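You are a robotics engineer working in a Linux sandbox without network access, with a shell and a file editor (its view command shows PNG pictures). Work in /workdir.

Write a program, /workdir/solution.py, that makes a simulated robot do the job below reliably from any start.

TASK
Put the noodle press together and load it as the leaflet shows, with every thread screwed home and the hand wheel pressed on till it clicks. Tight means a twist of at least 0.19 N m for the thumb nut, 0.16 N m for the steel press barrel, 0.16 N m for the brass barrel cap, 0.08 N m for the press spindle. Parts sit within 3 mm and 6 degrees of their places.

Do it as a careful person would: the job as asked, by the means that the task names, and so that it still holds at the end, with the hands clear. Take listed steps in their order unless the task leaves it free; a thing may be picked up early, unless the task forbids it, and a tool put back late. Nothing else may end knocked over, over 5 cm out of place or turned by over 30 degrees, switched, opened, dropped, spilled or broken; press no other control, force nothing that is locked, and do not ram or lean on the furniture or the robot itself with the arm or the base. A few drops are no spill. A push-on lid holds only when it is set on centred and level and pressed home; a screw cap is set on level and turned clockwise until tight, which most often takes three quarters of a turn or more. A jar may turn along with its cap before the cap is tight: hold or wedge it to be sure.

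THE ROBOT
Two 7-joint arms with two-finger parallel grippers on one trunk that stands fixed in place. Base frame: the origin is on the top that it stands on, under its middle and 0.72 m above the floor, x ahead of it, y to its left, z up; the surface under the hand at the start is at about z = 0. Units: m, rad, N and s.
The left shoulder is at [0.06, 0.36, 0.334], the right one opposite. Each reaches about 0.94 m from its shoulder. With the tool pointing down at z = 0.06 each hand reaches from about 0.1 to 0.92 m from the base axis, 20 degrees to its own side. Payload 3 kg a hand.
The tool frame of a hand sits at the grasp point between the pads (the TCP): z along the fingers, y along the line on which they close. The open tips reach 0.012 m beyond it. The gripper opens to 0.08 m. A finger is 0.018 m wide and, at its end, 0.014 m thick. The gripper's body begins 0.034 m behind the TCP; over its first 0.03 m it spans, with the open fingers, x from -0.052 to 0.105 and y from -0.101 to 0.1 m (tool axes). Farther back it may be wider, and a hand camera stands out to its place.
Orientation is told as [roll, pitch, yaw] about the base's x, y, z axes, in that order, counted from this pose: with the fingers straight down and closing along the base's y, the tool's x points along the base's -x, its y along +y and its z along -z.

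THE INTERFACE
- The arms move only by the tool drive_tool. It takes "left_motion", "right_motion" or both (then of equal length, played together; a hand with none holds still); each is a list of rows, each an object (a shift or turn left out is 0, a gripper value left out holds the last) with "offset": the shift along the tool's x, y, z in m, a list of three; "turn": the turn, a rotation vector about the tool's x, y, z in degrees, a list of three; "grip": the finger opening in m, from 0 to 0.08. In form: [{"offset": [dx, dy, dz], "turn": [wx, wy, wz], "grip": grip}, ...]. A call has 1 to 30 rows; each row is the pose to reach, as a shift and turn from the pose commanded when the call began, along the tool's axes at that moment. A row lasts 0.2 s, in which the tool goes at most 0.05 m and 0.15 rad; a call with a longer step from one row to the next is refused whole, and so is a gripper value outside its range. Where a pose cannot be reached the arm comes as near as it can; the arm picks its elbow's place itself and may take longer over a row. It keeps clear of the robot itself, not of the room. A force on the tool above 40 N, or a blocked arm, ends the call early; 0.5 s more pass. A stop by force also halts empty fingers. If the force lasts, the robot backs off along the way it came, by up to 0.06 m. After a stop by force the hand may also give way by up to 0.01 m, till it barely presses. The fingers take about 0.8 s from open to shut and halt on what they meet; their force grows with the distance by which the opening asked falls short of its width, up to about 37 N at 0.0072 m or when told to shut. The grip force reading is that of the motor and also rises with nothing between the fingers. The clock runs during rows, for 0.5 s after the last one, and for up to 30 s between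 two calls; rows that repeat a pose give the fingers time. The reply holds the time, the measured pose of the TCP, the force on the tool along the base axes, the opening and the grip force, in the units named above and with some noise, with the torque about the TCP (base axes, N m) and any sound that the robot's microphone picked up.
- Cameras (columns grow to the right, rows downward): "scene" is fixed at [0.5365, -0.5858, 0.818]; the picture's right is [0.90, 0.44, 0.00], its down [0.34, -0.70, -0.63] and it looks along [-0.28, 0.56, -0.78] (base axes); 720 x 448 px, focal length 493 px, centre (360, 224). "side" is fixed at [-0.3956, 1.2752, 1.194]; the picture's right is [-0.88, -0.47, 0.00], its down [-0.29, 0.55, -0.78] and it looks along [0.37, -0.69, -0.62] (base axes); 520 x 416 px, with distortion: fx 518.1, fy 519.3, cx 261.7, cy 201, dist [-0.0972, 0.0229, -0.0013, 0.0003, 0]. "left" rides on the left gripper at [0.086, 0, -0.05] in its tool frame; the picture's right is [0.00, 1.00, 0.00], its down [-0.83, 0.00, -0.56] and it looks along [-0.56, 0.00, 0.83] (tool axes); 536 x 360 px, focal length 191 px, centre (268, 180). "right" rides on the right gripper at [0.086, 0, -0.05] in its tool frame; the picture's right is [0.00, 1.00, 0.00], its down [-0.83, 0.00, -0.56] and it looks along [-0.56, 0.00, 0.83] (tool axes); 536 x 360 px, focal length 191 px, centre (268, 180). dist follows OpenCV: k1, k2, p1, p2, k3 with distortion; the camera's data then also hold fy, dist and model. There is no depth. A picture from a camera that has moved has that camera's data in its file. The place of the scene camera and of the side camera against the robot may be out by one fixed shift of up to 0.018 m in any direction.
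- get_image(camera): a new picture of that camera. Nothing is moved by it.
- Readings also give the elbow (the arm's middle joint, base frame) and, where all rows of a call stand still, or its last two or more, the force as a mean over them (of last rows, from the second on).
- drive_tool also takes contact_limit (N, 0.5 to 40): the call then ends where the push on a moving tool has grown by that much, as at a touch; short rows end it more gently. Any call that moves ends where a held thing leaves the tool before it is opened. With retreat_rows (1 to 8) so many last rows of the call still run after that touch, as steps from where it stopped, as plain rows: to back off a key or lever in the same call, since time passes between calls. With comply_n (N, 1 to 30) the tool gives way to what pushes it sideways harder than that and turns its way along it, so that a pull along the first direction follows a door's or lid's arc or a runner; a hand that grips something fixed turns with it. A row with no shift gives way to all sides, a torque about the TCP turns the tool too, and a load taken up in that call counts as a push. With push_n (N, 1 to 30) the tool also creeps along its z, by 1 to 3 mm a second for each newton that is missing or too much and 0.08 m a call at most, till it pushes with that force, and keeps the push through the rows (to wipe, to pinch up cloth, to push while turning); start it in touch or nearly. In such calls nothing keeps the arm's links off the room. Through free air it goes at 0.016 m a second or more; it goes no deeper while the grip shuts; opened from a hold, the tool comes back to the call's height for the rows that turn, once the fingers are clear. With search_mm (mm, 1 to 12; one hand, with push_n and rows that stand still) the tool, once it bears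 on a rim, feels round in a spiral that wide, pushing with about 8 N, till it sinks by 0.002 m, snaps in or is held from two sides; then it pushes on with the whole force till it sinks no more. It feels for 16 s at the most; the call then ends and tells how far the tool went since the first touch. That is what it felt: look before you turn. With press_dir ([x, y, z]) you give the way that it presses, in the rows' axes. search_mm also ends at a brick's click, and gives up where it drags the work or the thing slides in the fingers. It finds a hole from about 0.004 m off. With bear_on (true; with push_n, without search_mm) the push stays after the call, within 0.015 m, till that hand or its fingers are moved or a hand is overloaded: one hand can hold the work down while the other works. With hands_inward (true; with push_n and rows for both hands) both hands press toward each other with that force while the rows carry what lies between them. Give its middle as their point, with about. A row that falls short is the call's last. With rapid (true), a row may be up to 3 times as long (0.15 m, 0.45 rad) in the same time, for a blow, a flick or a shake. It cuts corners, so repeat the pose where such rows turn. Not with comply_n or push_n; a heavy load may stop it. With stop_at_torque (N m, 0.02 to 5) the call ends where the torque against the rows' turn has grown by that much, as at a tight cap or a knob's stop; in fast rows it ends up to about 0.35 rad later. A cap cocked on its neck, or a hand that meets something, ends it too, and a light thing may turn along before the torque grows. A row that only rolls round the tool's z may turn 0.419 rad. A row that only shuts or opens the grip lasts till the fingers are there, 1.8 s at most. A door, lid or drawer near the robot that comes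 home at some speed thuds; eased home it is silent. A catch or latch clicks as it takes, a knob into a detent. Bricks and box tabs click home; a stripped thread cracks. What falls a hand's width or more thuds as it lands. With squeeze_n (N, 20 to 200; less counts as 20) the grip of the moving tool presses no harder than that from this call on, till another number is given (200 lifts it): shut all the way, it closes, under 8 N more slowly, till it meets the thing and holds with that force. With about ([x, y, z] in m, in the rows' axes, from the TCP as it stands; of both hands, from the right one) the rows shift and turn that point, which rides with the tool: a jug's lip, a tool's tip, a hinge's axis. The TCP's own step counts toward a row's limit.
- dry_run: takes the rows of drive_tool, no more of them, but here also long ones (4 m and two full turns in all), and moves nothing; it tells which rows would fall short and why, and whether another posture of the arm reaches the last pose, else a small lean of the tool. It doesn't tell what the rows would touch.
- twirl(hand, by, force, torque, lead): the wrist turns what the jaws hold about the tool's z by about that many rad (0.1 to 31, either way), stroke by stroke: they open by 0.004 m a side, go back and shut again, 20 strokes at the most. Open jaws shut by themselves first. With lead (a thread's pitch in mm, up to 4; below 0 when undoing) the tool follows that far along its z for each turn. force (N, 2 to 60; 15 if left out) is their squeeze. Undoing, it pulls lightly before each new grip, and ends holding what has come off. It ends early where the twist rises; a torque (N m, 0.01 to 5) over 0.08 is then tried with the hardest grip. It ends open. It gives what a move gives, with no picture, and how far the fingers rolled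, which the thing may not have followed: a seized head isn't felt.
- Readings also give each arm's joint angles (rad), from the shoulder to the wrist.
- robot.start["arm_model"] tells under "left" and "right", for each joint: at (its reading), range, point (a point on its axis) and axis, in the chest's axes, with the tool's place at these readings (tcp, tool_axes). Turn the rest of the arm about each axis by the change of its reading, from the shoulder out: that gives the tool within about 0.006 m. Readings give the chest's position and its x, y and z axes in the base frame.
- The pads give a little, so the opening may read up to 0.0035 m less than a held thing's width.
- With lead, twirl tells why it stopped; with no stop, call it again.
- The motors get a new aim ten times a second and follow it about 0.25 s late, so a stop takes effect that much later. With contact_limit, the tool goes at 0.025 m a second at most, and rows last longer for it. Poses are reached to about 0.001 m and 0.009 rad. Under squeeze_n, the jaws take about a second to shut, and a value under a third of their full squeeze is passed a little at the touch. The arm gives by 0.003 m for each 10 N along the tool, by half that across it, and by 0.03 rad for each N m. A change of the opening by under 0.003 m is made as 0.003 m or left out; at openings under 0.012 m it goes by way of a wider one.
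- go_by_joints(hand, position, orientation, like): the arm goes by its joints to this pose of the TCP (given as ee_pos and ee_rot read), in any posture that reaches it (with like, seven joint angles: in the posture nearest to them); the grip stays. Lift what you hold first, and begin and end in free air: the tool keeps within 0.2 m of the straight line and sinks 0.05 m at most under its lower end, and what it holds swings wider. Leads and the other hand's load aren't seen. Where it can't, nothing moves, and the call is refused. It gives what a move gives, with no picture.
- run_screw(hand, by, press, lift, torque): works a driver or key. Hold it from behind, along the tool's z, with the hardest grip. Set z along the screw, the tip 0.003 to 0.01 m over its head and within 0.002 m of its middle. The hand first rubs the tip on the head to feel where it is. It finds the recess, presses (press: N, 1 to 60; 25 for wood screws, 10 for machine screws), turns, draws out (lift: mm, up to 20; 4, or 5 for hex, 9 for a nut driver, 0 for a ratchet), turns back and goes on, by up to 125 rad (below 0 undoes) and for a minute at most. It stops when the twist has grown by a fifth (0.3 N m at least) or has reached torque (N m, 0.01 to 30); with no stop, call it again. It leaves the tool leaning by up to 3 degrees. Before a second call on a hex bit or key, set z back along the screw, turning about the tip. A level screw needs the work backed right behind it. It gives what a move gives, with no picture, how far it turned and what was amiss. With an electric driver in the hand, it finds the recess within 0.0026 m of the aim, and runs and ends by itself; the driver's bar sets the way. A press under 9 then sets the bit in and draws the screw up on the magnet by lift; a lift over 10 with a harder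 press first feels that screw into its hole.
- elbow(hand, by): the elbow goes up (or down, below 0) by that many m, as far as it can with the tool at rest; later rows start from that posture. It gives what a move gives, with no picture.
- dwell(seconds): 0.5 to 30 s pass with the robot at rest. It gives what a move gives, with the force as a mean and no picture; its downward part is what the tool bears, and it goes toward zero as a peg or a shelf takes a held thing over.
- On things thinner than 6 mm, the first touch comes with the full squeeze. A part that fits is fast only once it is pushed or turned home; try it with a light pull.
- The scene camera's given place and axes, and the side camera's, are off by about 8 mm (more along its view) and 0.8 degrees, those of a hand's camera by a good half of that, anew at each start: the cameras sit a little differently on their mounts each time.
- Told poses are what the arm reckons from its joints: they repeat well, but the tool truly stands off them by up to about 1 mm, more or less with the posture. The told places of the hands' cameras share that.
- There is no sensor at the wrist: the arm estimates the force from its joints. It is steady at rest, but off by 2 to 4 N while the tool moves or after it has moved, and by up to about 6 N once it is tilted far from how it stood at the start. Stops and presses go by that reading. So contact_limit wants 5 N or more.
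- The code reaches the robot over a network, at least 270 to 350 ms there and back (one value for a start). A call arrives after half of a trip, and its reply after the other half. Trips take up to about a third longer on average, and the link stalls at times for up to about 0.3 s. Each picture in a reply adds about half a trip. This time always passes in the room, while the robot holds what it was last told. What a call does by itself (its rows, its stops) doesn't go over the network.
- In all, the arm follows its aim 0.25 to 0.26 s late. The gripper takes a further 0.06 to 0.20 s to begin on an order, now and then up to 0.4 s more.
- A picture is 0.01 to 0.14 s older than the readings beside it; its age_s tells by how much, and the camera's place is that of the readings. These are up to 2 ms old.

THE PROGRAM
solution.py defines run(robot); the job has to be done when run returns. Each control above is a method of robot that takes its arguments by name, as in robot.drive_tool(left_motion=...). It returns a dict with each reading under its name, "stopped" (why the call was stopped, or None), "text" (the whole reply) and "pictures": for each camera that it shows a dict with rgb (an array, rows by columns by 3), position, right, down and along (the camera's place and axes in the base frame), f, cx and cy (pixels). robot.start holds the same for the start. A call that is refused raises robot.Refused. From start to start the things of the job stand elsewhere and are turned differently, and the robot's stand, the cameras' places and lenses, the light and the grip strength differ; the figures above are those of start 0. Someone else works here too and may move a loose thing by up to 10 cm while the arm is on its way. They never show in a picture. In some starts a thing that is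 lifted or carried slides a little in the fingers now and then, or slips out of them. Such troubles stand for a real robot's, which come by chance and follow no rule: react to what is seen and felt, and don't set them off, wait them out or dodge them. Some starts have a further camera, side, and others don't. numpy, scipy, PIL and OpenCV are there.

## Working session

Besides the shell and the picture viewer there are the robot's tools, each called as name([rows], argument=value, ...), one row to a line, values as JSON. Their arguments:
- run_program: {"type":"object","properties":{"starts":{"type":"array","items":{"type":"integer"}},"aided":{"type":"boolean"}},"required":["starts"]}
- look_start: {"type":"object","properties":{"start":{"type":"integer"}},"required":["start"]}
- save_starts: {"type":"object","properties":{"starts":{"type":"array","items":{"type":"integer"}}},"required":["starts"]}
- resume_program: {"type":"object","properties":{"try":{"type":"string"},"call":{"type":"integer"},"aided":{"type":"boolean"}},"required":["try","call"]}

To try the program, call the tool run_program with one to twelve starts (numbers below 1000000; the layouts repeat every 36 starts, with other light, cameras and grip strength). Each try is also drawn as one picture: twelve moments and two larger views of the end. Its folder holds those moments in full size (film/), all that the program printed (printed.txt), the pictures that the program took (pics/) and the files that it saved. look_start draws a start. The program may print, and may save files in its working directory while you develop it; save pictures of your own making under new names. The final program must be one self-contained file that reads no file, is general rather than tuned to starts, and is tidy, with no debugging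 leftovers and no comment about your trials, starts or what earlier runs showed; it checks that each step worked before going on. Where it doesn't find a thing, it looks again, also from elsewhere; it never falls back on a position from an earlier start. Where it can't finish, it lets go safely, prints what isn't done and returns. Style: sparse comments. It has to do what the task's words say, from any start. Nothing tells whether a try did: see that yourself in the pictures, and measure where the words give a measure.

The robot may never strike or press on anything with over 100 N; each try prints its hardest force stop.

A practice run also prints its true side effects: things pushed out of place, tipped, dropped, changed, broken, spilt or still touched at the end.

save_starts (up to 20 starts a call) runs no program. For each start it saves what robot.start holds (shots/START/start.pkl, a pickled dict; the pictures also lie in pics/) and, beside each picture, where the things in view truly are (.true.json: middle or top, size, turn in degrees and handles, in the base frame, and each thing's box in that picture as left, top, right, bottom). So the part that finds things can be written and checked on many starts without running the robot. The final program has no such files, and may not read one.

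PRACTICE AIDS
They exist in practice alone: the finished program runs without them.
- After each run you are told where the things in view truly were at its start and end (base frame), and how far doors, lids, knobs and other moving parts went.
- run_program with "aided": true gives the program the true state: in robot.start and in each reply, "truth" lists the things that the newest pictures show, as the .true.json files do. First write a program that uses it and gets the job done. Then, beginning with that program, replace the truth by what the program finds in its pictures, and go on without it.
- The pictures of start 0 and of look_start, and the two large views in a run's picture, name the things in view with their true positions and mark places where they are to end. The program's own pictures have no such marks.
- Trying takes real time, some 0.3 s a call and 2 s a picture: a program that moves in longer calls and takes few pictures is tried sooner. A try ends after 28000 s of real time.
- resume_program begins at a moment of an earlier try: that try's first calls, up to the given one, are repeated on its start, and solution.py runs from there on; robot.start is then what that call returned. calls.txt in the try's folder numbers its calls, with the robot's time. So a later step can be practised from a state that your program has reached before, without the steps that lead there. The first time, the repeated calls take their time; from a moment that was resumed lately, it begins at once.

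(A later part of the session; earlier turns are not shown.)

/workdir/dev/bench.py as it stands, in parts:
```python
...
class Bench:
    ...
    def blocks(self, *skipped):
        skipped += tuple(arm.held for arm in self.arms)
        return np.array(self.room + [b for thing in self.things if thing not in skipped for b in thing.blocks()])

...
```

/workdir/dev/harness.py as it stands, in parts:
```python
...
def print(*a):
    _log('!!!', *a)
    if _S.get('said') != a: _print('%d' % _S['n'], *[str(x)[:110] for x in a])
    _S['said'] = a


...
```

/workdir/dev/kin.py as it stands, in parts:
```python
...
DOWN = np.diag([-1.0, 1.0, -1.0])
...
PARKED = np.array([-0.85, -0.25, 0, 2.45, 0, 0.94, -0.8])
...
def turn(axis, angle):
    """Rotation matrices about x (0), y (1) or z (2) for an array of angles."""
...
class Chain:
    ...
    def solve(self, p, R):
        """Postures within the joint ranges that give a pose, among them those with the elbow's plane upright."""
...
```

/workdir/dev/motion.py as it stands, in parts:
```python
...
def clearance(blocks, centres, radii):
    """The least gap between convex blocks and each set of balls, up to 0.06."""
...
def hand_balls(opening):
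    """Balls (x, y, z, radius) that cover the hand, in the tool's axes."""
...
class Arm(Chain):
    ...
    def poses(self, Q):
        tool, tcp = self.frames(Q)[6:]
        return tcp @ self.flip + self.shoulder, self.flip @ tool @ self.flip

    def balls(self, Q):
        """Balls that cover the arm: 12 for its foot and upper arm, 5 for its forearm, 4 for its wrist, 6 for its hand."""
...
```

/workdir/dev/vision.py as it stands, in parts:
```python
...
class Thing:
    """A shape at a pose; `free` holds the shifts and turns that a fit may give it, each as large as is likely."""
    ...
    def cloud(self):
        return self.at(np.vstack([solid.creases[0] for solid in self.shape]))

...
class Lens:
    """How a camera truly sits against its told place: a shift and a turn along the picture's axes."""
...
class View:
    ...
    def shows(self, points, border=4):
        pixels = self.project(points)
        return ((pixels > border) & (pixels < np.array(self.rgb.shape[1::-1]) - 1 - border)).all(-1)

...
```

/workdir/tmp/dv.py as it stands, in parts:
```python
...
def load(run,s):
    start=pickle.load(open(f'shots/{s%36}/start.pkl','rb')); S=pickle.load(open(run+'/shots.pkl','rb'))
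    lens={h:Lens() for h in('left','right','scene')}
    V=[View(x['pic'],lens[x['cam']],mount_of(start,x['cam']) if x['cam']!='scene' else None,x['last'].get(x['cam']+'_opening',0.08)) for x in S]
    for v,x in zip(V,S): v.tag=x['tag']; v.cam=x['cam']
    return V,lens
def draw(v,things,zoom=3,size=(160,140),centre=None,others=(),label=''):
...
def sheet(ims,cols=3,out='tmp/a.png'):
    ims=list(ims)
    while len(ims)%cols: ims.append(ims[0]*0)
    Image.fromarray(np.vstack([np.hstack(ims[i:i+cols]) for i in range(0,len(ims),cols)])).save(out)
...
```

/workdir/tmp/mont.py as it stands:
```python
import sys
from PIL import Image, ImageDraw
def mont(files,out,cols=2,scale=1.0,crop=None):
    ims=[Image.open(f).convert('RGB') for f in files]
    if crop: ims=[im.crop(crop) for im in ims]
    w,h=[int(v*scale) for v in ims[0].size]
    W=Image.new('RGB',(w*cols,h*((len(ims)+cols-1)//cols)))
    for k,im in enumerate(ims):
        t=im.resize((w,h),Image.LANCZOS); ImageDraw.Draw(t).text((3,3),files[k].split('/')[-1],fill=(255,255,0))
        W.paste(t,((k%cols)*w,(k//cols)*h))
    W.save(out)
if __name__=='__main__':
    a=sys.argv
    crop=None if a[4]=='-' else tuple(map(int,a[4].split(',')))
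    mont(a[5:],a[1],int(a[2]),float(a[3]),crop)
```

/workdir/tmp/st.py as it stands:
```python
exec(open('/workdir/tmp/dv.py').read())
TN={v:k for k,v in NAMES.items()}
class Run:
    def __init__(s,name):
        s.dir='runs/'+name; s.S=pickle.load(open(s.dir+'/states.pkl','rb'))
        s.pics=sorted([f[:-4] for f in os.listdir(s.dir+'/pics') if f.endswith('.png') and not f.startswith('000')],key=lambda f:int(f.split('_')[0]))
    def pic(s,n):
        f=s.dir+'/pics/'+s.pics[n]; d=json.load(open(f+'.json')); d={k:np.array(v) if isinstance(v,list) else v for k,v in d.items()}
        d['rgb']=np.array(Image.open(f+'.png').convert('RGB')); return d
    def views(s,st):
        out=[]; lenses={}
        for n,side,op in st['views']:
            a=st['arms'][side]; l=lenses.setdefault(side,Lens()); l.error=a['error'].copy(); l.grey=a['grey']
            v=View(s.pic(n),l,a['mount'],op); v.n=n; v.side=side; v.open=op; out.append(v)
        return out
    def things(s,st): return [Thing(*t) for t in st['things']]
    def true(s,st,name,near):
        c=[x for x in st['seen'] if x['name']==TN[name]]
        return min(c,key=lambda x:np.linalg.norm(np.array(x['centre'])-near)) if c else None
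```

```bash
cd /workdir && grep "found leaflet" runs/024_start1/log.txt runs/024_start26/log.txt | cut -c1-120; awk '$1+0>=626 && $1+0<=678' runs/024_start1/log.txt | grep -v "^ *miss\|!!!\|TAKE" | cut -c1-150; echo; awk '$1+0>=700 && $1+0<=750' runs/024_start26/log.txt | grep -v "^ *miss\|!!!\|TAKE" | cut -c1-150
```

```text
runs/024_start1/log.txt:  77  104.3 found leaflet p[481.2 777.4   0. ] yaw 0.1 tilt 0.0 0.95
runs/024_start1/log.txt:  77  104.3 found leaflet p[497.9  24.9   0. ] yaw 4.1 tilt 0.0 0.94
runs/024_start1/log.txt:  77  104.3 found leaflet p[ 349.  -842.3    0. ] yaw -0.0 tilt 0.0 0.84
runs/024_start26/log.txt:  76  113.0 found leaflet p[ 346.2 -951.6    0. ] yaw -0.1 tilt 0.0 1.06
runs/024_start26/log.txt:  76  113.0 found leaflet p[479.6 678.8   0. ] yaw -0.0 tilt 0.0 1.01
runs/024_start26/log.txt:  76  113.0 found leaflet p[ 512.3 -139.3    0. ] yaw -0.8 tilt 0.0 0.87
 626 1417.3    inspect l [315.2  99.9 191.8] [ -0.   0. -44.] F [-0.3  1.5  2.3] open 43.2 0N q   
 627 1418.5    inspect l [315.3  99.3 251.9] [ -0.   0. -44.] F [0.3 2.2 0.8] open 80.0 0N q   
 628 1419.7    sight l [315.4  99.3 251.5] [ -0.   0. -44.] F [0.2 2.4 0.8] open 80.0 0N q   
 630 1421.0    roll l [315.1  99.1 251.6] [  -0.    0. -136.] F [ 1.5  1.8 -0.8] open 80.0 0N q   
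 632 1423.5    roll l [315.5  99.5 250.9] [ -0.   0. -44.] F [-0.2  0.8  0.2] open 80.0 0N q   
 633 1426.1    sight l [315.3  99.4 252.4] [ -0.   0. -44.] F [0.8 1.1 1.4] open 80.0 0N q   
 633 1427.1 refit 1.43 barrel p[316.1 100.9  85.6] yaw 75.8 tilt 0.1 TRUE c[315.  99. 118.] foot 86 yaw 171.0 tilt 0 views [121, 122]
 633 1427.1 refit 0.32 dough p[317.1 100.  120.9] yaw 15.8 tilt 0.4 TRUE c[315.  99. 109.] foot 92 yaw -30.0 tilt 0 views [121, 122]
 633 1427.1 HUNT dough p[317.1 100.  120.9] yaw 15.8 tilt 0.4 TRUE c[315.  99. 109.] foot 92 yaw -30.0 tilt 0
 635 1427.1    travel l [315.3 100.1 245.1] [ -0.   0. -60.] F [-1.   0.9  0.7] open 80.0 0N q [ 0.6 -0.4  0.2  2.8  0.1  0.8 -0.3]  
 636 1429.0    sight l [315.3 100.1 245.4] [ -0.   0. -60.] F [-1.   1.1  0.7] open 80.0 0N q   
 638 1430.2    roll l [315.2  99.9 245.9] [   0.    0. -151.] F [-0.2  1.3  0.6] open 80.0 0N q   
 640 1432.7    roll l [315.5 100.2 245.9] [  0.   0. -59.] F [-0.9  0.3  1.3] open 80.0 0N q   
 641 1435.2    roll l [315.4 100.3 245.9] [ 0.  0. 32.] F [1.6 2.  1.6] open 80.0 0N q   
 643 1437.1    roll l [315.1 100.3 245.9] [ -0.   0. -60.] F [0.6 1.1 1. ] open 80.0 0N q   
 644 1439.6    sight l [315.  100.4 244.8] [  0.   0. -59.] F [1.  1.2 1.7] open 80.0 0N q   
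 646 1440.6    travel l [289.8 114.  270. ] [ -0.   0. -29.] F [1.5 1.6 1. ] open 80.0 0N q [ 0.6 -0.6  0.2  2.8  0.2  0.9  0.2]  
 647 1447.0    sight l [290.1 113.9 270.3] [ -0.   0. -29.] F [0.7 1.7 0.7] open 80.0 0N q   
 650 1448.2    travel l [258.5  -7.1 270.1] [ 0. 25. 62.] F [0.6 1.8 3. ] open 80.0 0N q [ 0.6 -0.4  0.4  2.7  0.8  0.8  1.5]  
 651 1452.9    sight l [258.4  -7.  270.1] [ 0. 25. 61.] F [0.6 1.7 3. ] open 80.0 0N q   
 654 1454.1    travel l [308.2  58.2 267.7] [-10.  -7. -64.] F [0.2 0.2 2.5] open 80.0 0N q [ 0.7 -0.4  0.1  2.7  0.3  0.8 -0.5]  
 655 1459.9    travel l [341.5 113.8 270.1] [  -0.    0. -151.] F [1.1 1.6 1.1] open 80.0 0N q [ 0.8 -0.5 -0.1  2.7 -0.1  0.9 -1.9]  
 656 1463.5    sight l [341.5 113.8 270. ] [  -0.    0. -151.] F [1.3 1.5 1.2] open 80.0 0N q   
 659 1464.7    travel l [364.7 187.6 269.7] [  -0.   -0. -119.] F [2.  0.7 1.2] open 80.0 0N q [ 0.6 -0.5 -0.1  2.8 -0.1  0.9 -1.5]  
 660 1467.7    sight l [364.6 187.2 269.6] [  -0.   -0. -119.] F [1.8 0.6 1.1] open 80.0 0N q   
 661 1468.9 seek [('dough p[505.  145.2  16.9] yaw -87.7 tilt 90.0 TRUE c[315.  ', '0.50'), ('dough p[527.4  83.7  16.9] yaw 176.5 tilt 90.0 TRUE c[31
 663 1468.9    travel l [503.4 129.   95.9] [  0.   1. -30.] F [0.7 1.7 1.2] open 80.0 0N q [ 0.5  0.3 -0.   2.4  0.   0.5 -0.1]  
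 664 1480.0    sight l [503.2 129.   96.2] [  0.   1. -30.] F [0.9 1.7 1.3] open 80.0 0N q   
 666 1481.4    roll l [503.4 128.8  96.2] [ 0.  0. 62.] F [1.9 1.8 0.7] open 80.0 0N q   
 668 1483.9    roll l [503.  128.6  96.3] [  0.   0. -30.] F [0.4 1.6 0.6] open 80.0 0N q   
 669 1486.3    sight l [504.4 128.6  95.9] [ -0.   1. -30.] F [0.9 0.7 0.6] open 80.0 0N q   
 669 1487.3 seek []
 671 1487.3    travel l [509.7  84.2 121.9] [  0.   0. -30.] F [0.5 3.1 2.7] open 80.0 0N q [ 0.6  0.3 -0.   2.3  0.   0.6  0. ]  
 672 1491.7    travel l [510.2  83.5  97.1] [ -0.   0. -30.] F [0.4 0.1 2.2] open 80.0 0N q [ 0.6  0.3 -0.   2.3  0.   0.5  0. ]  
 673 1492.7    sight l [509.8  83.7  96.9] [ -0.   0. -30.] F [0.7 0.8 1.7] open 80.0 0N q   
 675 1493.9    roll l [510.   83.9  97.3] [-0.  0. 62.] F [0.9 3.  4.3] open 79.8 0N q   
 677 1496.6    roll l [509.9  84.2  96.4] [ -0.   0. -30.] F [0.3 2.4 0.5] open 80.0 0N q   
 678 1499.1    sight l [509.8  83.   97.5] [ -0.   0. -30.] F [1.  2.5 0.6] open 80.0 0N q   
 678 1500.1 seek []
 678 1500.1 hunted dough p[530.7  86.3  21.4] yaw -46.5 tilt 107.8 TRUE c[315.  99. 109.] foot 92 yaw -30.0 tilt 0

 700 1558.4    take r [311.7   7.1 212.4] [  2.  28. 104.] F [ 0.5 -0.1 -1.7] open 32.1 0N q   
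 701 1560.2 feel 0.34 moved [-0. -0. -0.] [-0. -0. -0.] dough p[314.7  -9.2 182.8] yaw -27.9 tilt 28.1 TRUE c[315.   0. 109.] foot 92 yaw -69.0 tilt 0
 701 1560.2 took with right goal dough p[314.9   0.  131.1] yaw -30.1 tilt 0.0 TRUE c[315.   0. 109.] f hold [ 0.2 -0.  33.9]
 701 1560.2 DELIVER right
 703 1560.2    travel r [315.2   0.4 238.9] [ 0. -0. 60.] F [ 1.5  0.2 -1.3] open 32.1 0N q [ 0.7 -0.2  0.2  2.5  0.1  0.8 -0.1]  
 704 1564.2    travel r [314.2   1.2 213.9] [-0.  1. 60.] F [ 2.  -2.2 -1.1] open 32.1 0N q [ 0.7 -0.1  0.2  2.6  0.   0.7 -0.1]  
 705 1565.3    sight r [314.2   1.2 214.2] [-0.  1. 60.] F [ 1.8 -2.2 -0.9] open 32.1 0N q   
 707 1566.7    roll r [314.4   0.6 214.2] [ -0.  -0. -31.] F [ 0.3 -0.5 -1.3] open 32.1 0N q   
 709 1569.5    roll r [314.    1.  213.9] [-0.  1. 60.] F [1.7 0.7 0.3] open 32.1 0N q   
 710 1572.2    sight r [314.2   0.9 214. ] [-0.  1. 60.] F [1.7 0.7 0.3] open 32.1 0N q   
 710 1573.3 HUNT dough p[314.2  -0.1   0. ] yaw -75.1 tilt 0.4 TRUE c[315.   0. 109.] foot 92 yaw -69.0 tilt 0
 712 1573.3    travel r [315.    0.7 246.5] [ 0.  0. 60.] F [ 0.8 -0.6 -0.5] open 79.8 0N q [ 0.7 -0.2  0.3  2.5  0.1  0.8 -0.1]  
 713 1575.4    sight r [315.    0.7 246.4] [ 0.  0. 60.] F [ 0.9 -0.6 -0.5] open 79.8 0N q   
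 715 1576.7    roll r [315.5   0.3 246.1] [  0.   0. -32.] F [-0.2 -0.6 -1.8] open 79.8 0N q   
 717 1579.3    roll r [315.5   0.6 246.2] [ 0.  0. 60.] F [-0.1 -0.9 -0.9] open 79.8 0N q   
 718 1582.1    roll r [315.4   0.6 245.8] [  0.  -0. 151.] F [-1.2  0.7 -0.5] open 79.8 0N q   
 720 1584.1    roll r [315.5   0.2 246.6] [ 1.  0. 60.] F [ 0.  -0.9 -0.9] open 79.8 0N q   
 721 1586.8    sight r [314.9   1.3 246.6] [-0.  0. 60.] F [ 0.4 -1.8  0. ] open 79.8 0N q   
 723 1587.9    travel r [288.3 -14.2 269.9] [ 0. -0. 29.] F [ 3.4 -1.  -0.7] open 79.8 0N q [ 0.7 -0.3  0.3  2.6  0.1  0.9  0.4]  
 724 1593.9    sight r [288.3 -14.  269.8] [-0. -0. 29.] F [ 3.4 -0.9 -0.7] open 79.8 0N q   
 727 1595.2    travel r [299.3 -26.1 269.4] [ 0.  0. 61.] F [-0.5  0.7 -1.9] open 79.8 0N q [ 0.7 -0.3  0.2  2.6  0.1  0.9 -0.2]  
 728 1598.4    sight r [299.2 -26.  269.4] [ 0.  0. 61.] F [-0.5  0.8 -1.9] open 79.8 0N q   
 731 1599.7    travel r [340.8 -13.5 270.2] [  0.   0. 151.] F [-1.8 -0.9 -0.6] open 79.8 0N q [ 0.9 -0.2  0.   2.5 -0.   0.9 -1.8]  
 732 1604.6    sight r [340.7 -13.6 270.3] [  0.   0. 151.] F [-1.8 -0.9 -0.4] open 79.8 0N q   
 735 1605.9    travel r [361.7  88.2 240.2] [   0.   -0. -118.] F [-0.7 -1.6  0.2] open 79.8 0N q [ 1.   0.1  0.   2.2 -0.   0.8 -3.2]  
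 736 1610.9    sight r [361.7  87.9 240.3] [  -0.    0. -119.] F [-0.6 -1.4  0.1] open 79.8 0N q   
 737 1612.2 seek [('dough p[527.8  32.2  16.9] yaw 89.5 tilt 90.0 TRUE c[315.   ', '0.54'), ('dough p[ 524.9 -104.1   16.9] yaw -91.7 tilt 90.0 TRUE c
 739 1612.2    travel r [463.9  76.6 160.8] [ -0.   0. 116.] F [0.3 1.  0.5] open 79.8 0N q [ 1.1  0.4 -0.3  2.   0.2  0.7 -1.3]  
 740 1623.3    travel r [527.8  49.5  97.2] [ 0.  0. 30.] F [-1.1  0.7 -2.9] open 79.8 0N q [ 1.2  0.6 -0.5  1.9  0.5  0.7 -0.1]  
 741 1626.9    sight r [528.1  49.6  97.5] [ 0.  0. 30.] F [-0.7  1.1 -3. ] open 79.8 0N q   
 743 1628.2    roll r [527.5  49.3  97.8] [  0.   0. -62.] F [2.2 1.2 0.7] open 79.8 0N q   
 745 1631.0    roll r [527.2  49.5  97.4] [ 0.  0. 30.] F [ 0.  -0.9 -0.7] open 79.8 0N q   
 746 1633.6    roll r [527.7  49.2  97.9] [ 0. -0. 71.] F [-1.4  1.6  1.3] open 79.8 0N q   
 748 1635.4    roll r [528.1  49.2  97.2] [ 0.  0. 30.] F [ 0.   0.3 -0.4] open 79.8 0N q   
 749 1637.7    sight r [527.   50.1  97.6] [-0.  0. 30.] F [-0.6  1.1  0.4] open 79.8 0N q   
 749 1638.8 seek []
```

View /workdir/runs/025_start8/film.png

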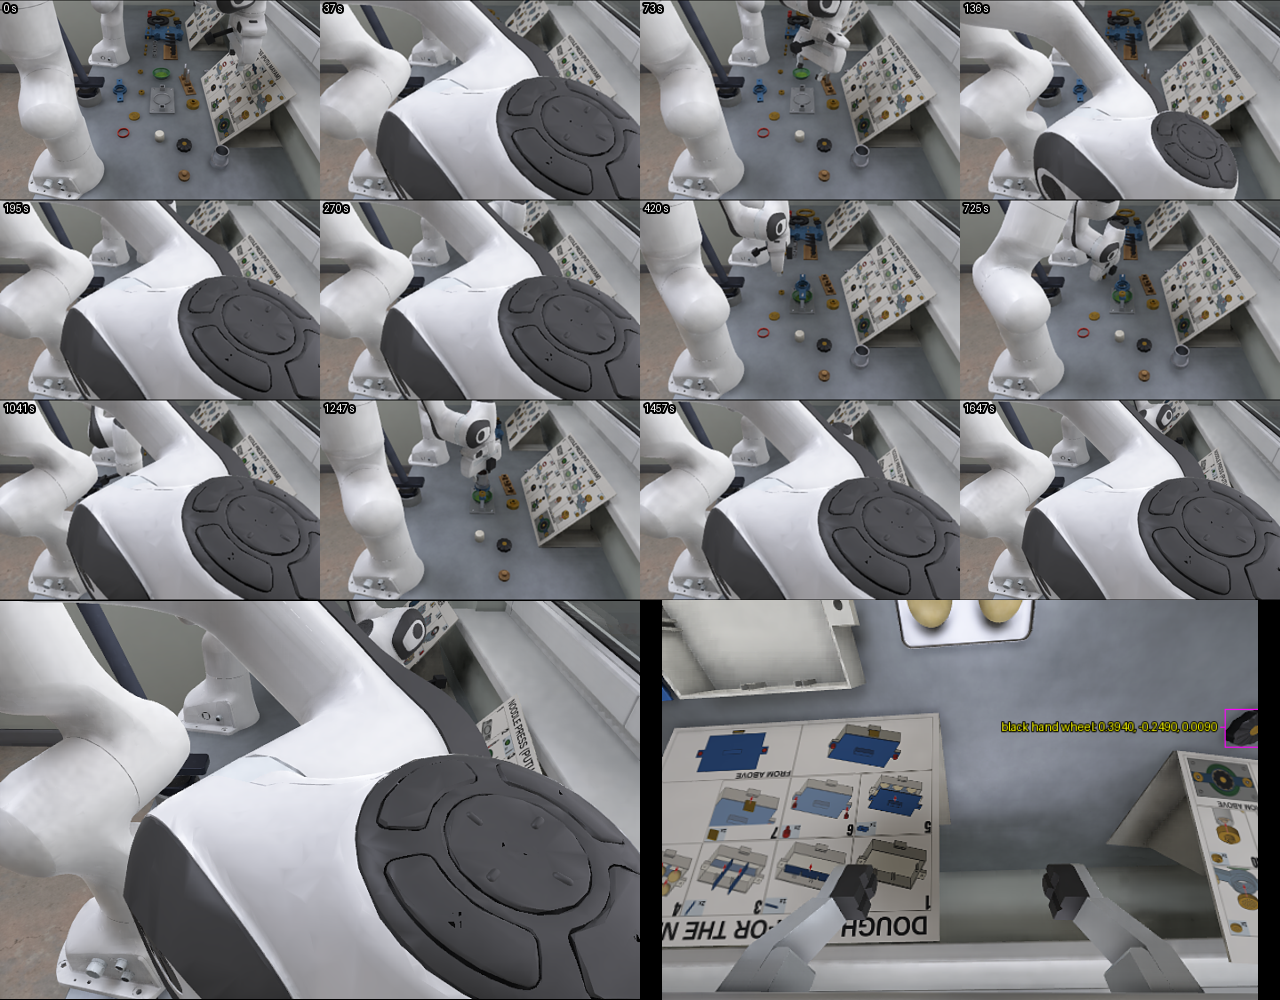

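```bash
cd /workdir && awk '$1+0>=535 && $1+0<=600' runs/025_start8/log.txt | grep -v "^ *miss\|  roll" | cut -c1-150; cat > tmp/w1.py <<'EOF'
exec(open('/workdir/tmp/st.py').read())
def pose(p,e): return np.array(p)/1000, Rotation.from_euler('xyz',e,degrees=True).as_matrix()@DOWN
def leaf(c,yaw):
    R=turn(2,np.radians(yaw+90)); return Thing('leaflet',np.r_[c,0]-R@[.1135,0,0],R)
hb=hand_balls(.08)
for lf,p,ys in ((leaf([.611,.03],-86),[503.4,129,96],(-30,62)),(leaf([.613,.033],-86),[510,84,97],(-30,62)),(leaf([.626,-.142],-91),[528,49,97.3],(-62,71))):
    print(lf.p*1000)
    for y in np.linspace(*ys,7):
        P,R=pose(p,[0,0,y]); C=P+hb[:,:3]@R.T
        g=[clearance(lf.blocks(),C[i][None],hb[i,3]) for i in range(len(C))]
        print('  yaw %.0f gap %.0f'%(y,1000*min(g)),hb[np.argmin(g)]*1000)
print(lf.blocks()[0])
EOF
OMP_NUM_THREADS=1 python3 tmp/w1.py
```

```text
 535 1152.6    _newdrive r [315.9  -3.5 176.8] [ 0.  0. 60.] F [ 1.8 -1.4  0.3] open 44.4 31N q   
 536 1153.7    _newdrive r [315.8  -3.6 176.7] [ 0.  0. 61.] F [ 1.8 -1.4 -0.1] open 44.4 31N q   
 541 1160.1    _newdrive r [316.   -3.7 176.2] [ 0.  0. 61.] F [ 1.5 -0.6  0.2] open 44.4 31N q   
 541 1161.2 feel 1.30 moved [ 0. -0.  0.] [ 0. -0.  0.] barrel p[315.2  -2.7 124.4] yaw 30.6 tilt 0.1 TRUE c[317.  -3. 156.] foot 124 yaw -151.0 tilt 
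 541 1161.2 refit 0.63 bridge p[314.3  -0.6  74.2] yaw 90.9 tilt 0.5 TRUE c[315.  -1.  84.] foot 74 yaw 91.0 tilt 0 views [105, 106]
 542 1161.2    _newdrive r [314.7  -1.3 149.1] [ 0. -0. 61.] F [ 1.9 -1.6  0.1] open 44.4 31N q   
 543 1163.1    _newdrive r [314.4  -1.  142.6] [-0.  0. 61.] F [ 2.2 -1.4  1.3] open 44.4 31N q  {'contact_limit': 6} 
 544 1164.9    grip r [314.5  -0.9 142.1] [-0.  0. 61.] F [ 2.4 -0.6  1. ] open 55.4 0N q   
 545 1166.1    _newdrive r [314.2  -1.4 172.4] [-0.  0. 61.] F [ 2.9 -1.7  0.9] open 55.4 0N q   
 546 1167.5    _newdrive r [314.2  -1.3 197. ] [-0.  0. 61.] F [ 2.4 -0.4  1.8] open 79.5 0N q   
 547 1169.1    _newdrive r [314.1  -1.3 196.9] [-0.  0. 61.] F [ 2.3 -0.6  1.8] open 79.5 0N q   
 552 1175.6    _newdrive r [313.5  -1.6 196.7] [-0.  1. 61.] F [ 0.5 -0.2  2. ] open 79.5 0N q   
 552 1176.6 refit 0.90 bridge p[314.3  -0.6  74.2] yaw 90.9 tilt 0.5 TRUE c[315.  -1.  84.] foot 74 yaw 91.0 tilt 0 views [107, 108]
 552 1176.6 refit 1.46 barrel p[314.1  -0.6  90.6] yaw 30.9 tilt 0.2 TRUE c[315.  -1. 122.] foot 90 yaw -152.0 tilt 0 views [107, 108]
 552 1176.6 FASTEN barrel p[314.1  -0.6  90.6] yaw 30.9 tilt 0.2 TRUE c[315.  -1. 122.] foot 90 yaw -152.0 tilt 0 [0.4 4.4]
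 553 1176.6    _newdrive r [315.1  -0.4 169. ] [ 1.  0. 61.] F [ 0.4 -0.5  2. ] open 55.4 0N q   
 554 1178.6    _newdrive r [315.   -0.3 144.2] [ 0. -0. 61.] F [ 1.6 -1.3  1.8] open 55.4 0N q  {'contact_limit': 9} 
 555 1181.0    fasten r [314.   -0.6 140.1] [ -0.   0. -40.] F [ 2.6 -0.6  2. ] open 67.3 0N q  {'by': 24.576033193614652, 'force': 15, 'torque': 0.26
 556 1247.4    _newdrive r [313.9  -0.7 170.2] [ -0.   0. -40.] F [ 1.3 -1.6  1.5] open 67.3 0N q   
 557 1248.6    _newdrive r [313.9  -0.6 195.7] [ -0.   0. -40.] F [ 1.2 -2.1  1.2] open 80.0 0N q   
 558 1250.2    _newdrive r [313.9  -0.6 195.6] [ -0.   0. -40.] F [ 1.2 -2.1  1.1] open 80.0 0N q   
 563 1256.5    _newdrive r [314.   -0.6 196.2] [ -0.   0. -39.] F [ 3.1 -0.4  1.7] open 80.0 0N q   
 563 1257.6 refit 0.90 bridge p[314.3  -0.7  74.3] yaw 90.9 tilt 0.5 TRUE c[315.  -1.  84.] foot 74 yaw 91.0 tilt 0 views [109, 110]
 563 1257.6 refit 1.47 barrel p[314.1  -0.7  86.3] yaw 30.9 tilt 0.2 TRUE c[315.  -1. 118.] foot 86 yaw -74.0 tilt 0 views [109, 110]
 563 1257.6 FASTEN barrel p[314.1  -0.7  86.3] yaw 30.9 tilt 0.2 TRUE c[315.  -1. 118.] foot 86 yaw -74.0 tilt 0 [0.3 0.1]
 564 1257.6    _newdrive r [314.   -1.2 163.5] [ -0.   0. -39.] F [ 1.3 -1.8  1.4] open 56.0 0N q   
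 565 1259.5    _newdrive r [315.2  -0.7 140.2] [  0.  -0. -39.] F [ 2.7 -1.2  1.8] open 56.0 0N q  {'contact_limit': 9} 
 566 1262.0    fasten r [315.   -0.4 140.4] [-0.  0. 55.] F [ 1.6 -0.3  2. ] open 67.3 0N q  {'by': 6.333468480000643, 'force': 15, 'torque': 0.26, 'l
 567 1286.5    _newdrive r [315.2  -0.  170.4] [-0.  0. 55.] F [ 1.5 -1.8  0.9] open 67.3 0N q   
 568 1287.9    _newdrive r [314.9  -0.4 195.2] [-0.  0. 55.] F [ 1.9 -1.9  1.2] open 80.0 0N q   
 569 1289.5    _newdrive r [314.8  -0.3 195.1] [-0.  0. 55.] F [ 2.  -1.8  1.1] open 80.0 0N q   
 574 1295.8    _newdrive r [315.2  -0.2 196. ] [-1.  0. 54.] F [ 1.2 -2.3  1.2] open 80.0 0N q   
 574 1296.9 refit 0.87 bridge p[314.3  -0.5  74.1] yaw 91.0 tilt 0.5 TRUE c[315.  -1.  84.] foot 74 yaw 91.0 tilt 0 views [111, 112]
 574 1296.9 refit 1.38 barrel p[314.   -0.5  86.2] yaw 30.9 tilt 0.2 TRUE c[315.  -1. 118.] foot 86 yaw -146.0 tilt 0 views [111, 112]
 574 1296.9 FASTEN barrel p[314.   -0.5  86.2] yaw 30.9 tilt 0.2 TRUE c[315.  -1. 118.] foot 86 yaw -146.0 tilt 0 [0.4 0. ]
 575 1296.9    _newdrive r [313.6  -0.7 164.1] [ 0.  0. 54.] F [ 2.  -0.6  2.4] open 56.0 0N q   
 576 1298.8    _newdrive r [315.5  -1.  138.9] [ 0.  0. 54.] F [ 1.  -0.7  3.1] open 56.0 0N q  {'contact_limit': 9} 
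 577 1301.2    fasten r [315.2  -0.6 138.8] [ 0. -0. 51.] F [ 2.2 -0.9  2.1] open 68.1 0N q  {'by': 6.099593883439607, 'force': 15, 'torque': 0.26, 'l
 578 1314.2    _newdrive r [314.1  -1.  168.7] [ 0. -0. 51.] F [1.8 0.  0.5] open 68.1 0N q   
 579 1315.4    _newdrive r [314.7  -0.7 193.8] [ 0. -0. 51.] F [ 1.4 -0.2  1.2] open 80.0 0N q   
 580 1316.9    _newdrive r [314.7  -0.8 193.7] [ 0. -0. 51.] F [ 1.5 -0.2  1.2] open 80.0 0N q   
 585 1323.3    _newdrive r [314.2  -1.1 194.4] [ 0.  0. 51.] F [ 2.3 -0.5  2.1] open 80.0 0N q   
 585 1324.4 refit 0.89 bridge p[314.5  -0.5  74.3] yaw 91.0 tilt 0.5 TRUE c[315.  -1.  84.] foot 74 yaw 91.0 tilt 0 views [113, 114]
 585 1324.4 refit 1.42 barrel p[314.2  -0.5  86.3] yaw 30.9 tilt 0.1 TRUE c[315.  -1. 118.] foot 86 yaw -149.0 tilt 0 views [113, 114]
 585 1324.4 === BUILD ('dough', 0) cpu 60
 585 1324.4 TAKE dough p[ 306.  -219.7    0. ] yaw 0.0 tilt 0.0 TRUE c[ 307. -218.   17.] foot 0 yaw -129.0 tilt 0 {}
 587 1324.4    _newdrive r [ 381.2 -673.   288.4] [ 0. -0. -0.] F [1.1 0.6 0.9] open 80.0 0N q   
 588 1330.2    _newdrive r [ 356.9 -696.9  293.2] [ 0. -0. -3.] F [1.6 0.  1.7] open 80.0 0N q   
 590 1331.2    _newdrive l [562.6  61.  184.8] [   0.    0. -123.] F [-1.3 -1.3  0.7] open 80.0 0N q   
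 591 1337.2    _newdrive l [ 305.8 -220.3  109.7] [ -0.   0. 180.] F [-0.5 -0.4  2.1] open 80.0 0N q   
 592 1340.1    _newdrive l [ 306.3 -218.1   83.6] [   0.   -0. -180.] F [ 1.  -0.4  0.3] open 80.0 0N q   
 593 1341.9    _newdrive l [ 306.4 -218.    83.7] [   0.   -0. -180.] F [ 1.  -0.4  0.3] open 80.0 0N q   
 598 1349.2    _newdrive l [ 306.  -217.6   83.6] [  -0.   -0. -180.] F [-1.1 -1.7  0.5] open 80.0 0N q   
 598 1350.2 refit 1.01 dough p[ 306.5 -219.7    0.5] yaw 0.0 tilt 0.0 TRUE c[ 307. -218.   17.] foot 0 yaw -129.0 tilt 0 views [115, 116]
 599 1350.2    grip l [ 306.  -217.6   83.5] [  -0.   -0. -180.] F [-1.2 -1.7  0.5] open 44.9 0N q   
 600 1351.7    _newdrive l [ 306.1 -219.    59.3] [ -0.  -0. 180.] F [ 0.3 -2.3  1. ] open 44.9 0N q   
[497.78  22.08   0.  ]
  yaw -30 gap 22 [-4. 47.  5.  7.]
  yaw -15 gap 30 [-4. 47.  5.  7.]
  yaw 1 gap 39 [-4. 47.  5.  7.]
  yaw 16 gap 34 [ -4. -47.   5.   7.]
  yaw 31 gap 26 [ -4. -47.   5.   7.]
  yaw 47 gap 18 [ -4. -47.   5.   7.]
  yaw 62 gap 13 [ -4. -47.   5.   7.]
[499.78  25.08   0.  ]
  yaw -30 gap 22 [-4. 47.  5.  7.]
  yaw -15 gap 30 [-4. 47.  5.  7.]
  yaw 1 gap 39 [-4. 47.  5.  7.]
  yaw 16 gap 34 [ -4. -47.   5.   7.]
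  yaw 31 gap 25 [ -4. -47.   5.   7.]
  yaw 47 gap 18 [ -4. -47.   5.   7.]
  yaw 62 gap 13 [ -4. -47.   5.   7.]
[ 512.52 -140.02    0.  ]
  yaw -62 gap 14 [-4. 47.  5.  7.]
  yaw -40 gap 22 [-4. 47.  5.  7.]
  yaw -18 gap 33 [-4. 47.  5.  7.]
  yaw 4 gap 39 [ -4. -47.   5.   7.]
  yaw 27 gap 27 [ -4. -47.   5.   7.]
  yaw 49 gap 17 [ -4. -47.   5.   7.]
  yaw 71 gap 10 [ -8. -88. -48.  14.]
[[ 1.   -0.02 -0.    0.73]
 [ 0.72  0.69  0.    0.57]
 [ 0.02  1.    0.    0.08]
 [-0.69  0.72  0.   -0.31]
 [-1.    0.02  0.   -0.51]
 [-0.72 -0.69  0.   -0.12]
 [-0.02 -1.    0.    0.34]
 [ 0.69 -0.72  0.    0.76]
 [ 0.    0.    1.    0.24]
 [-0.74  0.01  0.67 -0.38]]
```

```bash
cd /workdir && cat > tmp/w1.py <<'EOF'
exec(open('/workdir/tmp/st.py').read())
class B: pass
b=B(); b.robot=B(); b.robot.start=pickle.load(open('shots/8/start.pkl','rb')); b.last=b.robot.start
b.arms=[Arm(b,'left'),Arm(b,'right')]
def pose(p,e): return np.array(p)/1000, Rotation.from_euler('xyz',e,degrees=True).as_matrix()@DOWN
def leaf(c,yaw):
    R=turn(2,np.radians(yaw+90)); return Thing('leaflet',np.r_[c,0]-R@[.1135,0,0],R)
def near(L,P,q):
    Q=L.solve(*P); return Q[np.argmin(np.linalg.norm(Q-q,axis=1)+2*abs(Q[:,2]))]
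def show(L,lf,Ps):
    qs=[PARKED]
    for P in Ps: qs.append(near(L,P,qs[-1]))
    print(np.array(qs))
    for q in np.vstack([np.linspace(a,c,21) for a,c in zip(qs[1:],qs[2:])]):
        p,R=L.poses(q); c,r=L.balls(q); hb=hand_balls(.08)
        C=p[0]+hb[:,:3]@R[0].T
        g=[clearance(lf.blocks(),C[i][None],hb[i,3]) for i in range(len(C))]
        ga=[clearance(lf.blocks(),c[0,i][None],r[i]) for i in range(13,21)]
        if min(g)<.055: print(p[0]*1000,np.round(Rotation.from_matrix(R[0]@DOWN).as_euler('xyz',degrees=True)),'hand gap %.0f'%(1000*min(g)),hb[np.argmin(g)]*1000,'at',C[np.argmin(g)]*1000,'links %.0f'%(1000*min(ga)))
print('start 8'); show(b.arms[0],leaf([.622,-.04],-89),[pose([357,697,295],[0,0,3]),pose([562.6,61,184.8],[0,0,-123]),pose([305.8,-220.3,109.7],[0,0,180])])
print('start 27'); show(b.arms[1],leaf([.56,.024],-92),[pose([355,-698,319],[0,0,-3]),pose([574,-362.3,245.2],[1,16,122]),pose([390.6,76.8,160.6],[19,11,-110])])
print('start 27b'); show(b.arms[0],leaf([.554,.07],-91),[pose([359.7,697.2,343.9],[0,0,2]),pose([537.2,11.3,228.9],[1,20,-97])])
EOF
OMP_NUM_THREADS=1 python3 tmp/w1.py; python3 tmp/mont.py tmp/a.png 2 3 380,20,700,340 shots/6/pics/*scene.png shots/0/pics/*scene.png
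```

```text
start 8
[[-0.85 -0.25  0.    2.45  0.    0.94 -0.8 ]
 [-0.85 -0.25  0.    2.45  0.    0.94 -0.8 ]
 [ 0.54  0.3   0.    2.08 -0.    0.76 -1.61]
 [ 1.17  0.55  0.    1.91 -0.    0.69 -1.97]]
[604.79 254.96 220.37] [  0.   0. -92.] hand gap 50 [  0.  72. -72.  32.] at [676.76 253.08 292.37] links 60
[602.28 215.91 213.66] [  0.   0. -98.] hand gap 24 [ -8.  88. -48.  14.] at [688.38 196.04 261.66] links 60
[596.82 176.75 206.74] [   0.    0. -104.] hand gap 23 [  8.  88. -48.  14.] at [684.12 163.07 254.74] links 60
[588.39 137.73 199.62] [   0.    0. -110.] hand gap 27 [  8.  88. -48.  14.] at [673.66 114.55 247.62] links 60
[576.98  99.06 192.31] [   0.    0. -117.] hand gap 33 [ 4. 47.  5.  7.] at [620.77  81.52 187.31] links 60
[562.6  61.  184.8] [   0.    0. -123.] hand gap 41 [ 4. 47.  5.  7.] at [604.2   38.76 179.8 ] links 60
[562.6  61.  184.8] [   0.    0. -123.] hand gap 41 [ 4. 47.  5.  7.] at [604.2   38.76 179.8 ] links 60
[555.07  43.83 181.4 ] [   0.   -0. -126.] hand gap 46 [ 4. 47.  5.  7.] at [595.51  19.55 176.4 ] links 60
[546.93  26.86 177.95] [   0.   -0. -129.] hand gap 51 [ 4. 47.  5.  7.] at [586.11   0.6  172.95] links 60
start 27
[[-0.85 -0.25  0.    2.45  0.    0.94 -0.8 ]
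 [-0.85 -0.28 -0.    2.41 -0.    1.01 -0.8 ]
 [ 0.04 -0.03  0.01  2.38 -0.39  0.7  -1.79]
 [ 0.92  0.21 -0.    2.36 -0.75  0.39 -2.74]]
[ 577.25 -316.09  237.49] [  3.  17. 135.] hand gap 36 [ -8. -88. -48.  14.] at [ 627.12 -238.24  277.04] links 60
[ 577.17 -292.59  233.57] [  4.  17. 141.] hand gap 28 [  8. -88. -48.  14.] at [ 630.61 -218.91  276.31] links 60
[ 575.91 -268.92  229.62] [  5.  17. 147.] hand gap 30 [  4. -54. -22.  12.] at [ 604.66 -221.3   247.56] links 60
[ 573.46 -245.14  225.62] [  6.  17. 154.] hand gap 19 [  4. -47.   5.   7.] at [ 599.87 -206.55  217.66] links 60
[ 569.8  -221.31  221.58] [  7.  18. 160.] hand gap 22 [  4. -47.   5.   7.] at [ 591.9  -180.26  212.84] links 60
[ 564.9  -197.5   217.49] [  8.  18. 167.] hand gap 27 [  4. -47.   5.   7.] at [ 582.46 -154.48  207.97] links 60
[ 558.76 -173.79  213.37] [  9.  17. 173.] hand gap 31 [ 88.   0. -54.  24.] at [ 627.2  -173.72  290.68] links 60
[ 551.38 -150.24  209.2 ] [ 10.  17. 180.] hand gap 35 [ 88.   0. -54.  24.] at [ 619.65 -141.52  286.16] links 60
[ 542.74 -126.92  204.99] [  11.   17. -174.] hand gap 40 [ 88.   0. -54.  24.] at [ 609.87 -109.61  281.5 ] links 60
[ 532.86 -103.92  200.73] [  12.   17. -167.] hand gap 46 [ 88.   0. -54.  24.] at [597.89 -78.17 276.68] links 60
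[521.74 -81.31 196.43] [  13.   16. -161.] hand gap 54 [ 88.   0. -54.  24.] at [583.72 -47.39 271.72] links 60
start 27b
[[-0.85 -0.25  0.    2.45  0.    0.94 -0.8 ]
 [-0.84 -0.3  -0.    2.36 -0.    1.08 -0.81]
 [ 0.71  0.34 -0.    1.87 -0.33  1.14 -0.81]]
[602.63 299.38 280.52] [  1.  13. -62.] hand gap 33 [-4. 47.  5.  7.] at [645.64 318.75 275.61] links 60
[603.35 258.12 273.85] [  1.  14. -67.] hand gap 22 [-4. 47.  5.  7.] at [647.85 273.78 268.9 ] links 60
[600.79 216.43 266.94] [  1.  15. -72.] hand gap 17 [-4. 47.  5.  7.] at [646.45 228.25 261.95] links 60
[594.87 174.57 259.79] [  1.  16. -77.] hand gap 16 [-4. 47.  5.  7.] at [641.37 182.48 254.75] links 60
[585.56 132.84 252.4 ] [  1.  17. -82.] hand gap 17 [-4. 47.  5.  7.] at [632.55 136.78 247.31] links 60
[572.83  91.52 244.79] [  1.  18. -87.] hand gap 20 [-4. 47.  5.  7.] at [619.99  91.45 239.64] links 60
[556.7   50.91 236.95] [  1.  19. -92.] hand gap 25 [ -8.  88. -48.  14.] at [642.93  24.16 281.23] links 60
[537.2  11.3 228.9] [  1.  20. -97.] hand gap 33 [ -8.  88. -48.  14.] at [620.72 -23.6  272.71] links 60
```

View /workdir/tmp/a.png

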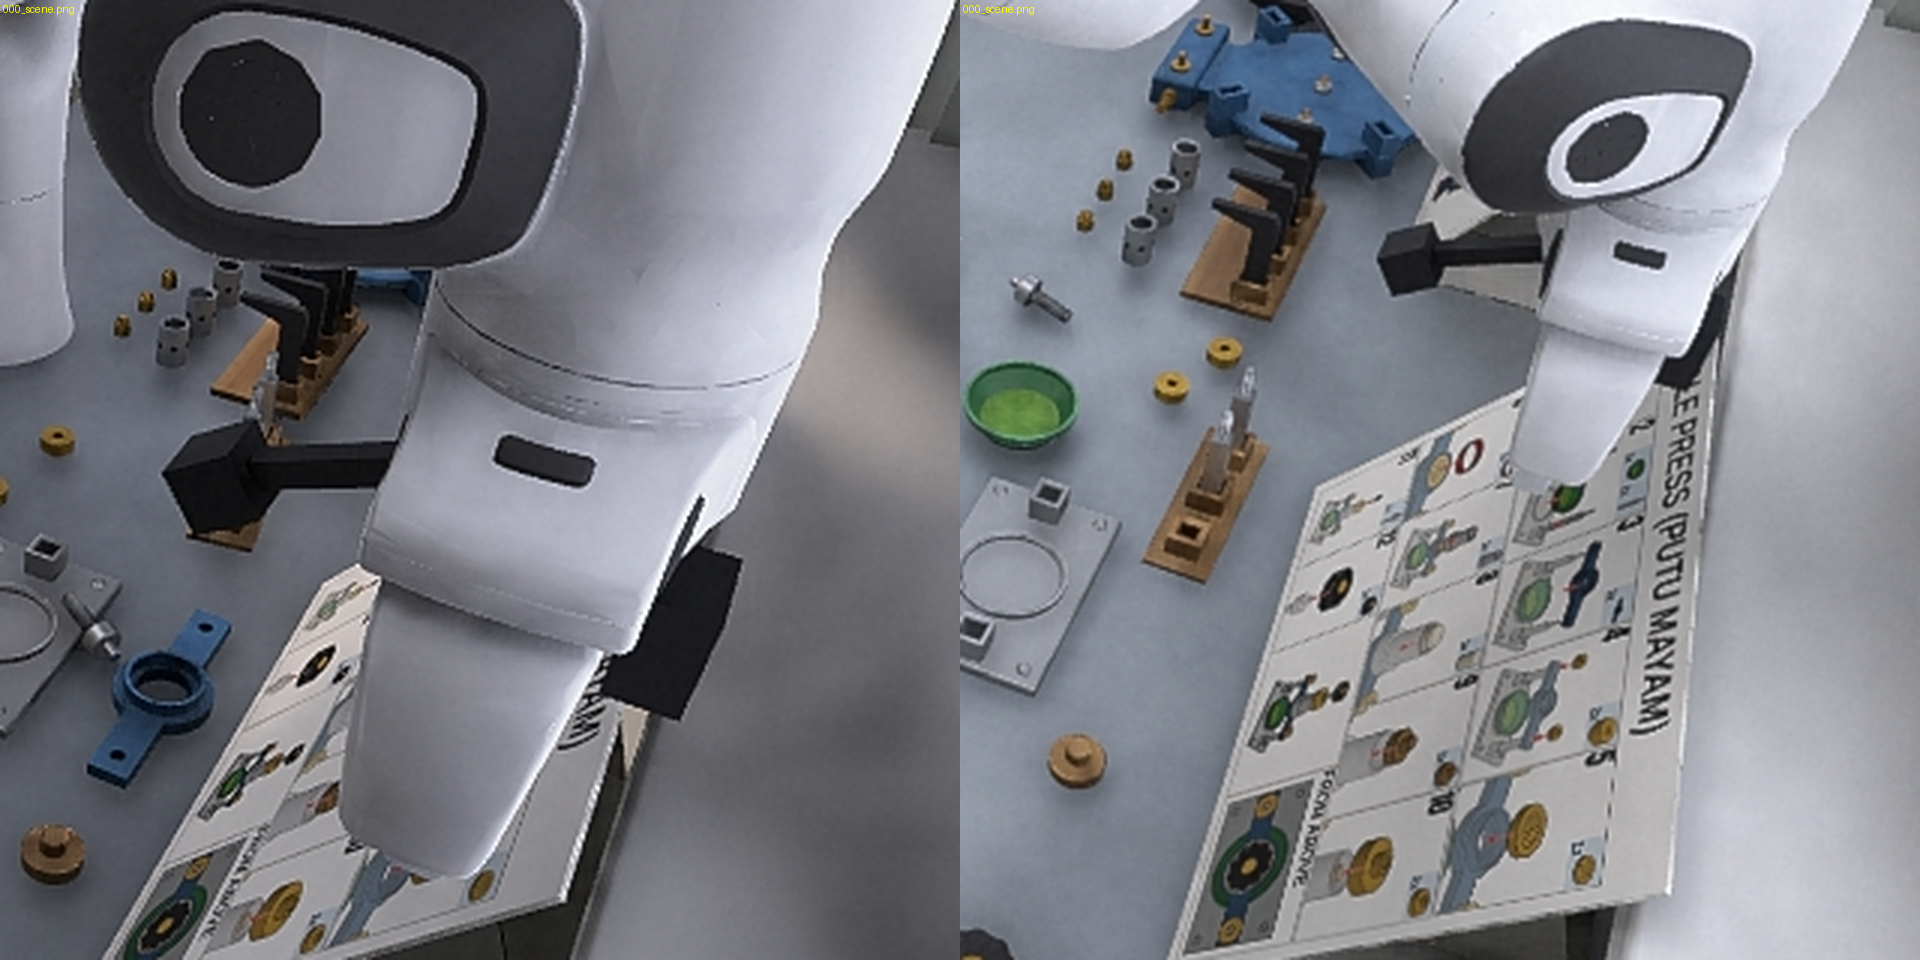

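```bash
cd /workdir && cat > tmp/w3.py <<'EOF'
exec(open('/workdir/tmp/st.py').read())
r=Run('025_start8'); st=r.S[0]; T=[t for t in r.things(st) if t.name=='leaflet' and abs(t.p[1])<.4]
ims=[]
for n in range(16):
    side=r.pics[n].split('_')[1]; a=st['arms'][side]; l=Lens(); l.error=a['error']; l.grey=a['grey']
    v=View(r.pic(n),l,a['mount']); 
    if v.shows(T[0].cloud()).mean()>.55: ims.append(draw(v,T,zoom=1.6,size=(536,360),centre=(268,180),label=str(n)))
sheet(ims[:4],2)
EOF
OMP_NUM_THREADS=1 python3 tmp/w3.py
```

```text
Traceback (most recent call last):
  File "/workdir/tmp/w3.py", line 8, in <module>
    sheet(ims[:4],2)
    ~~~~~^^^^^^^^^^^
  File "<string>", line 29, in sheet
ValueError: need at least one array to concatenate
```

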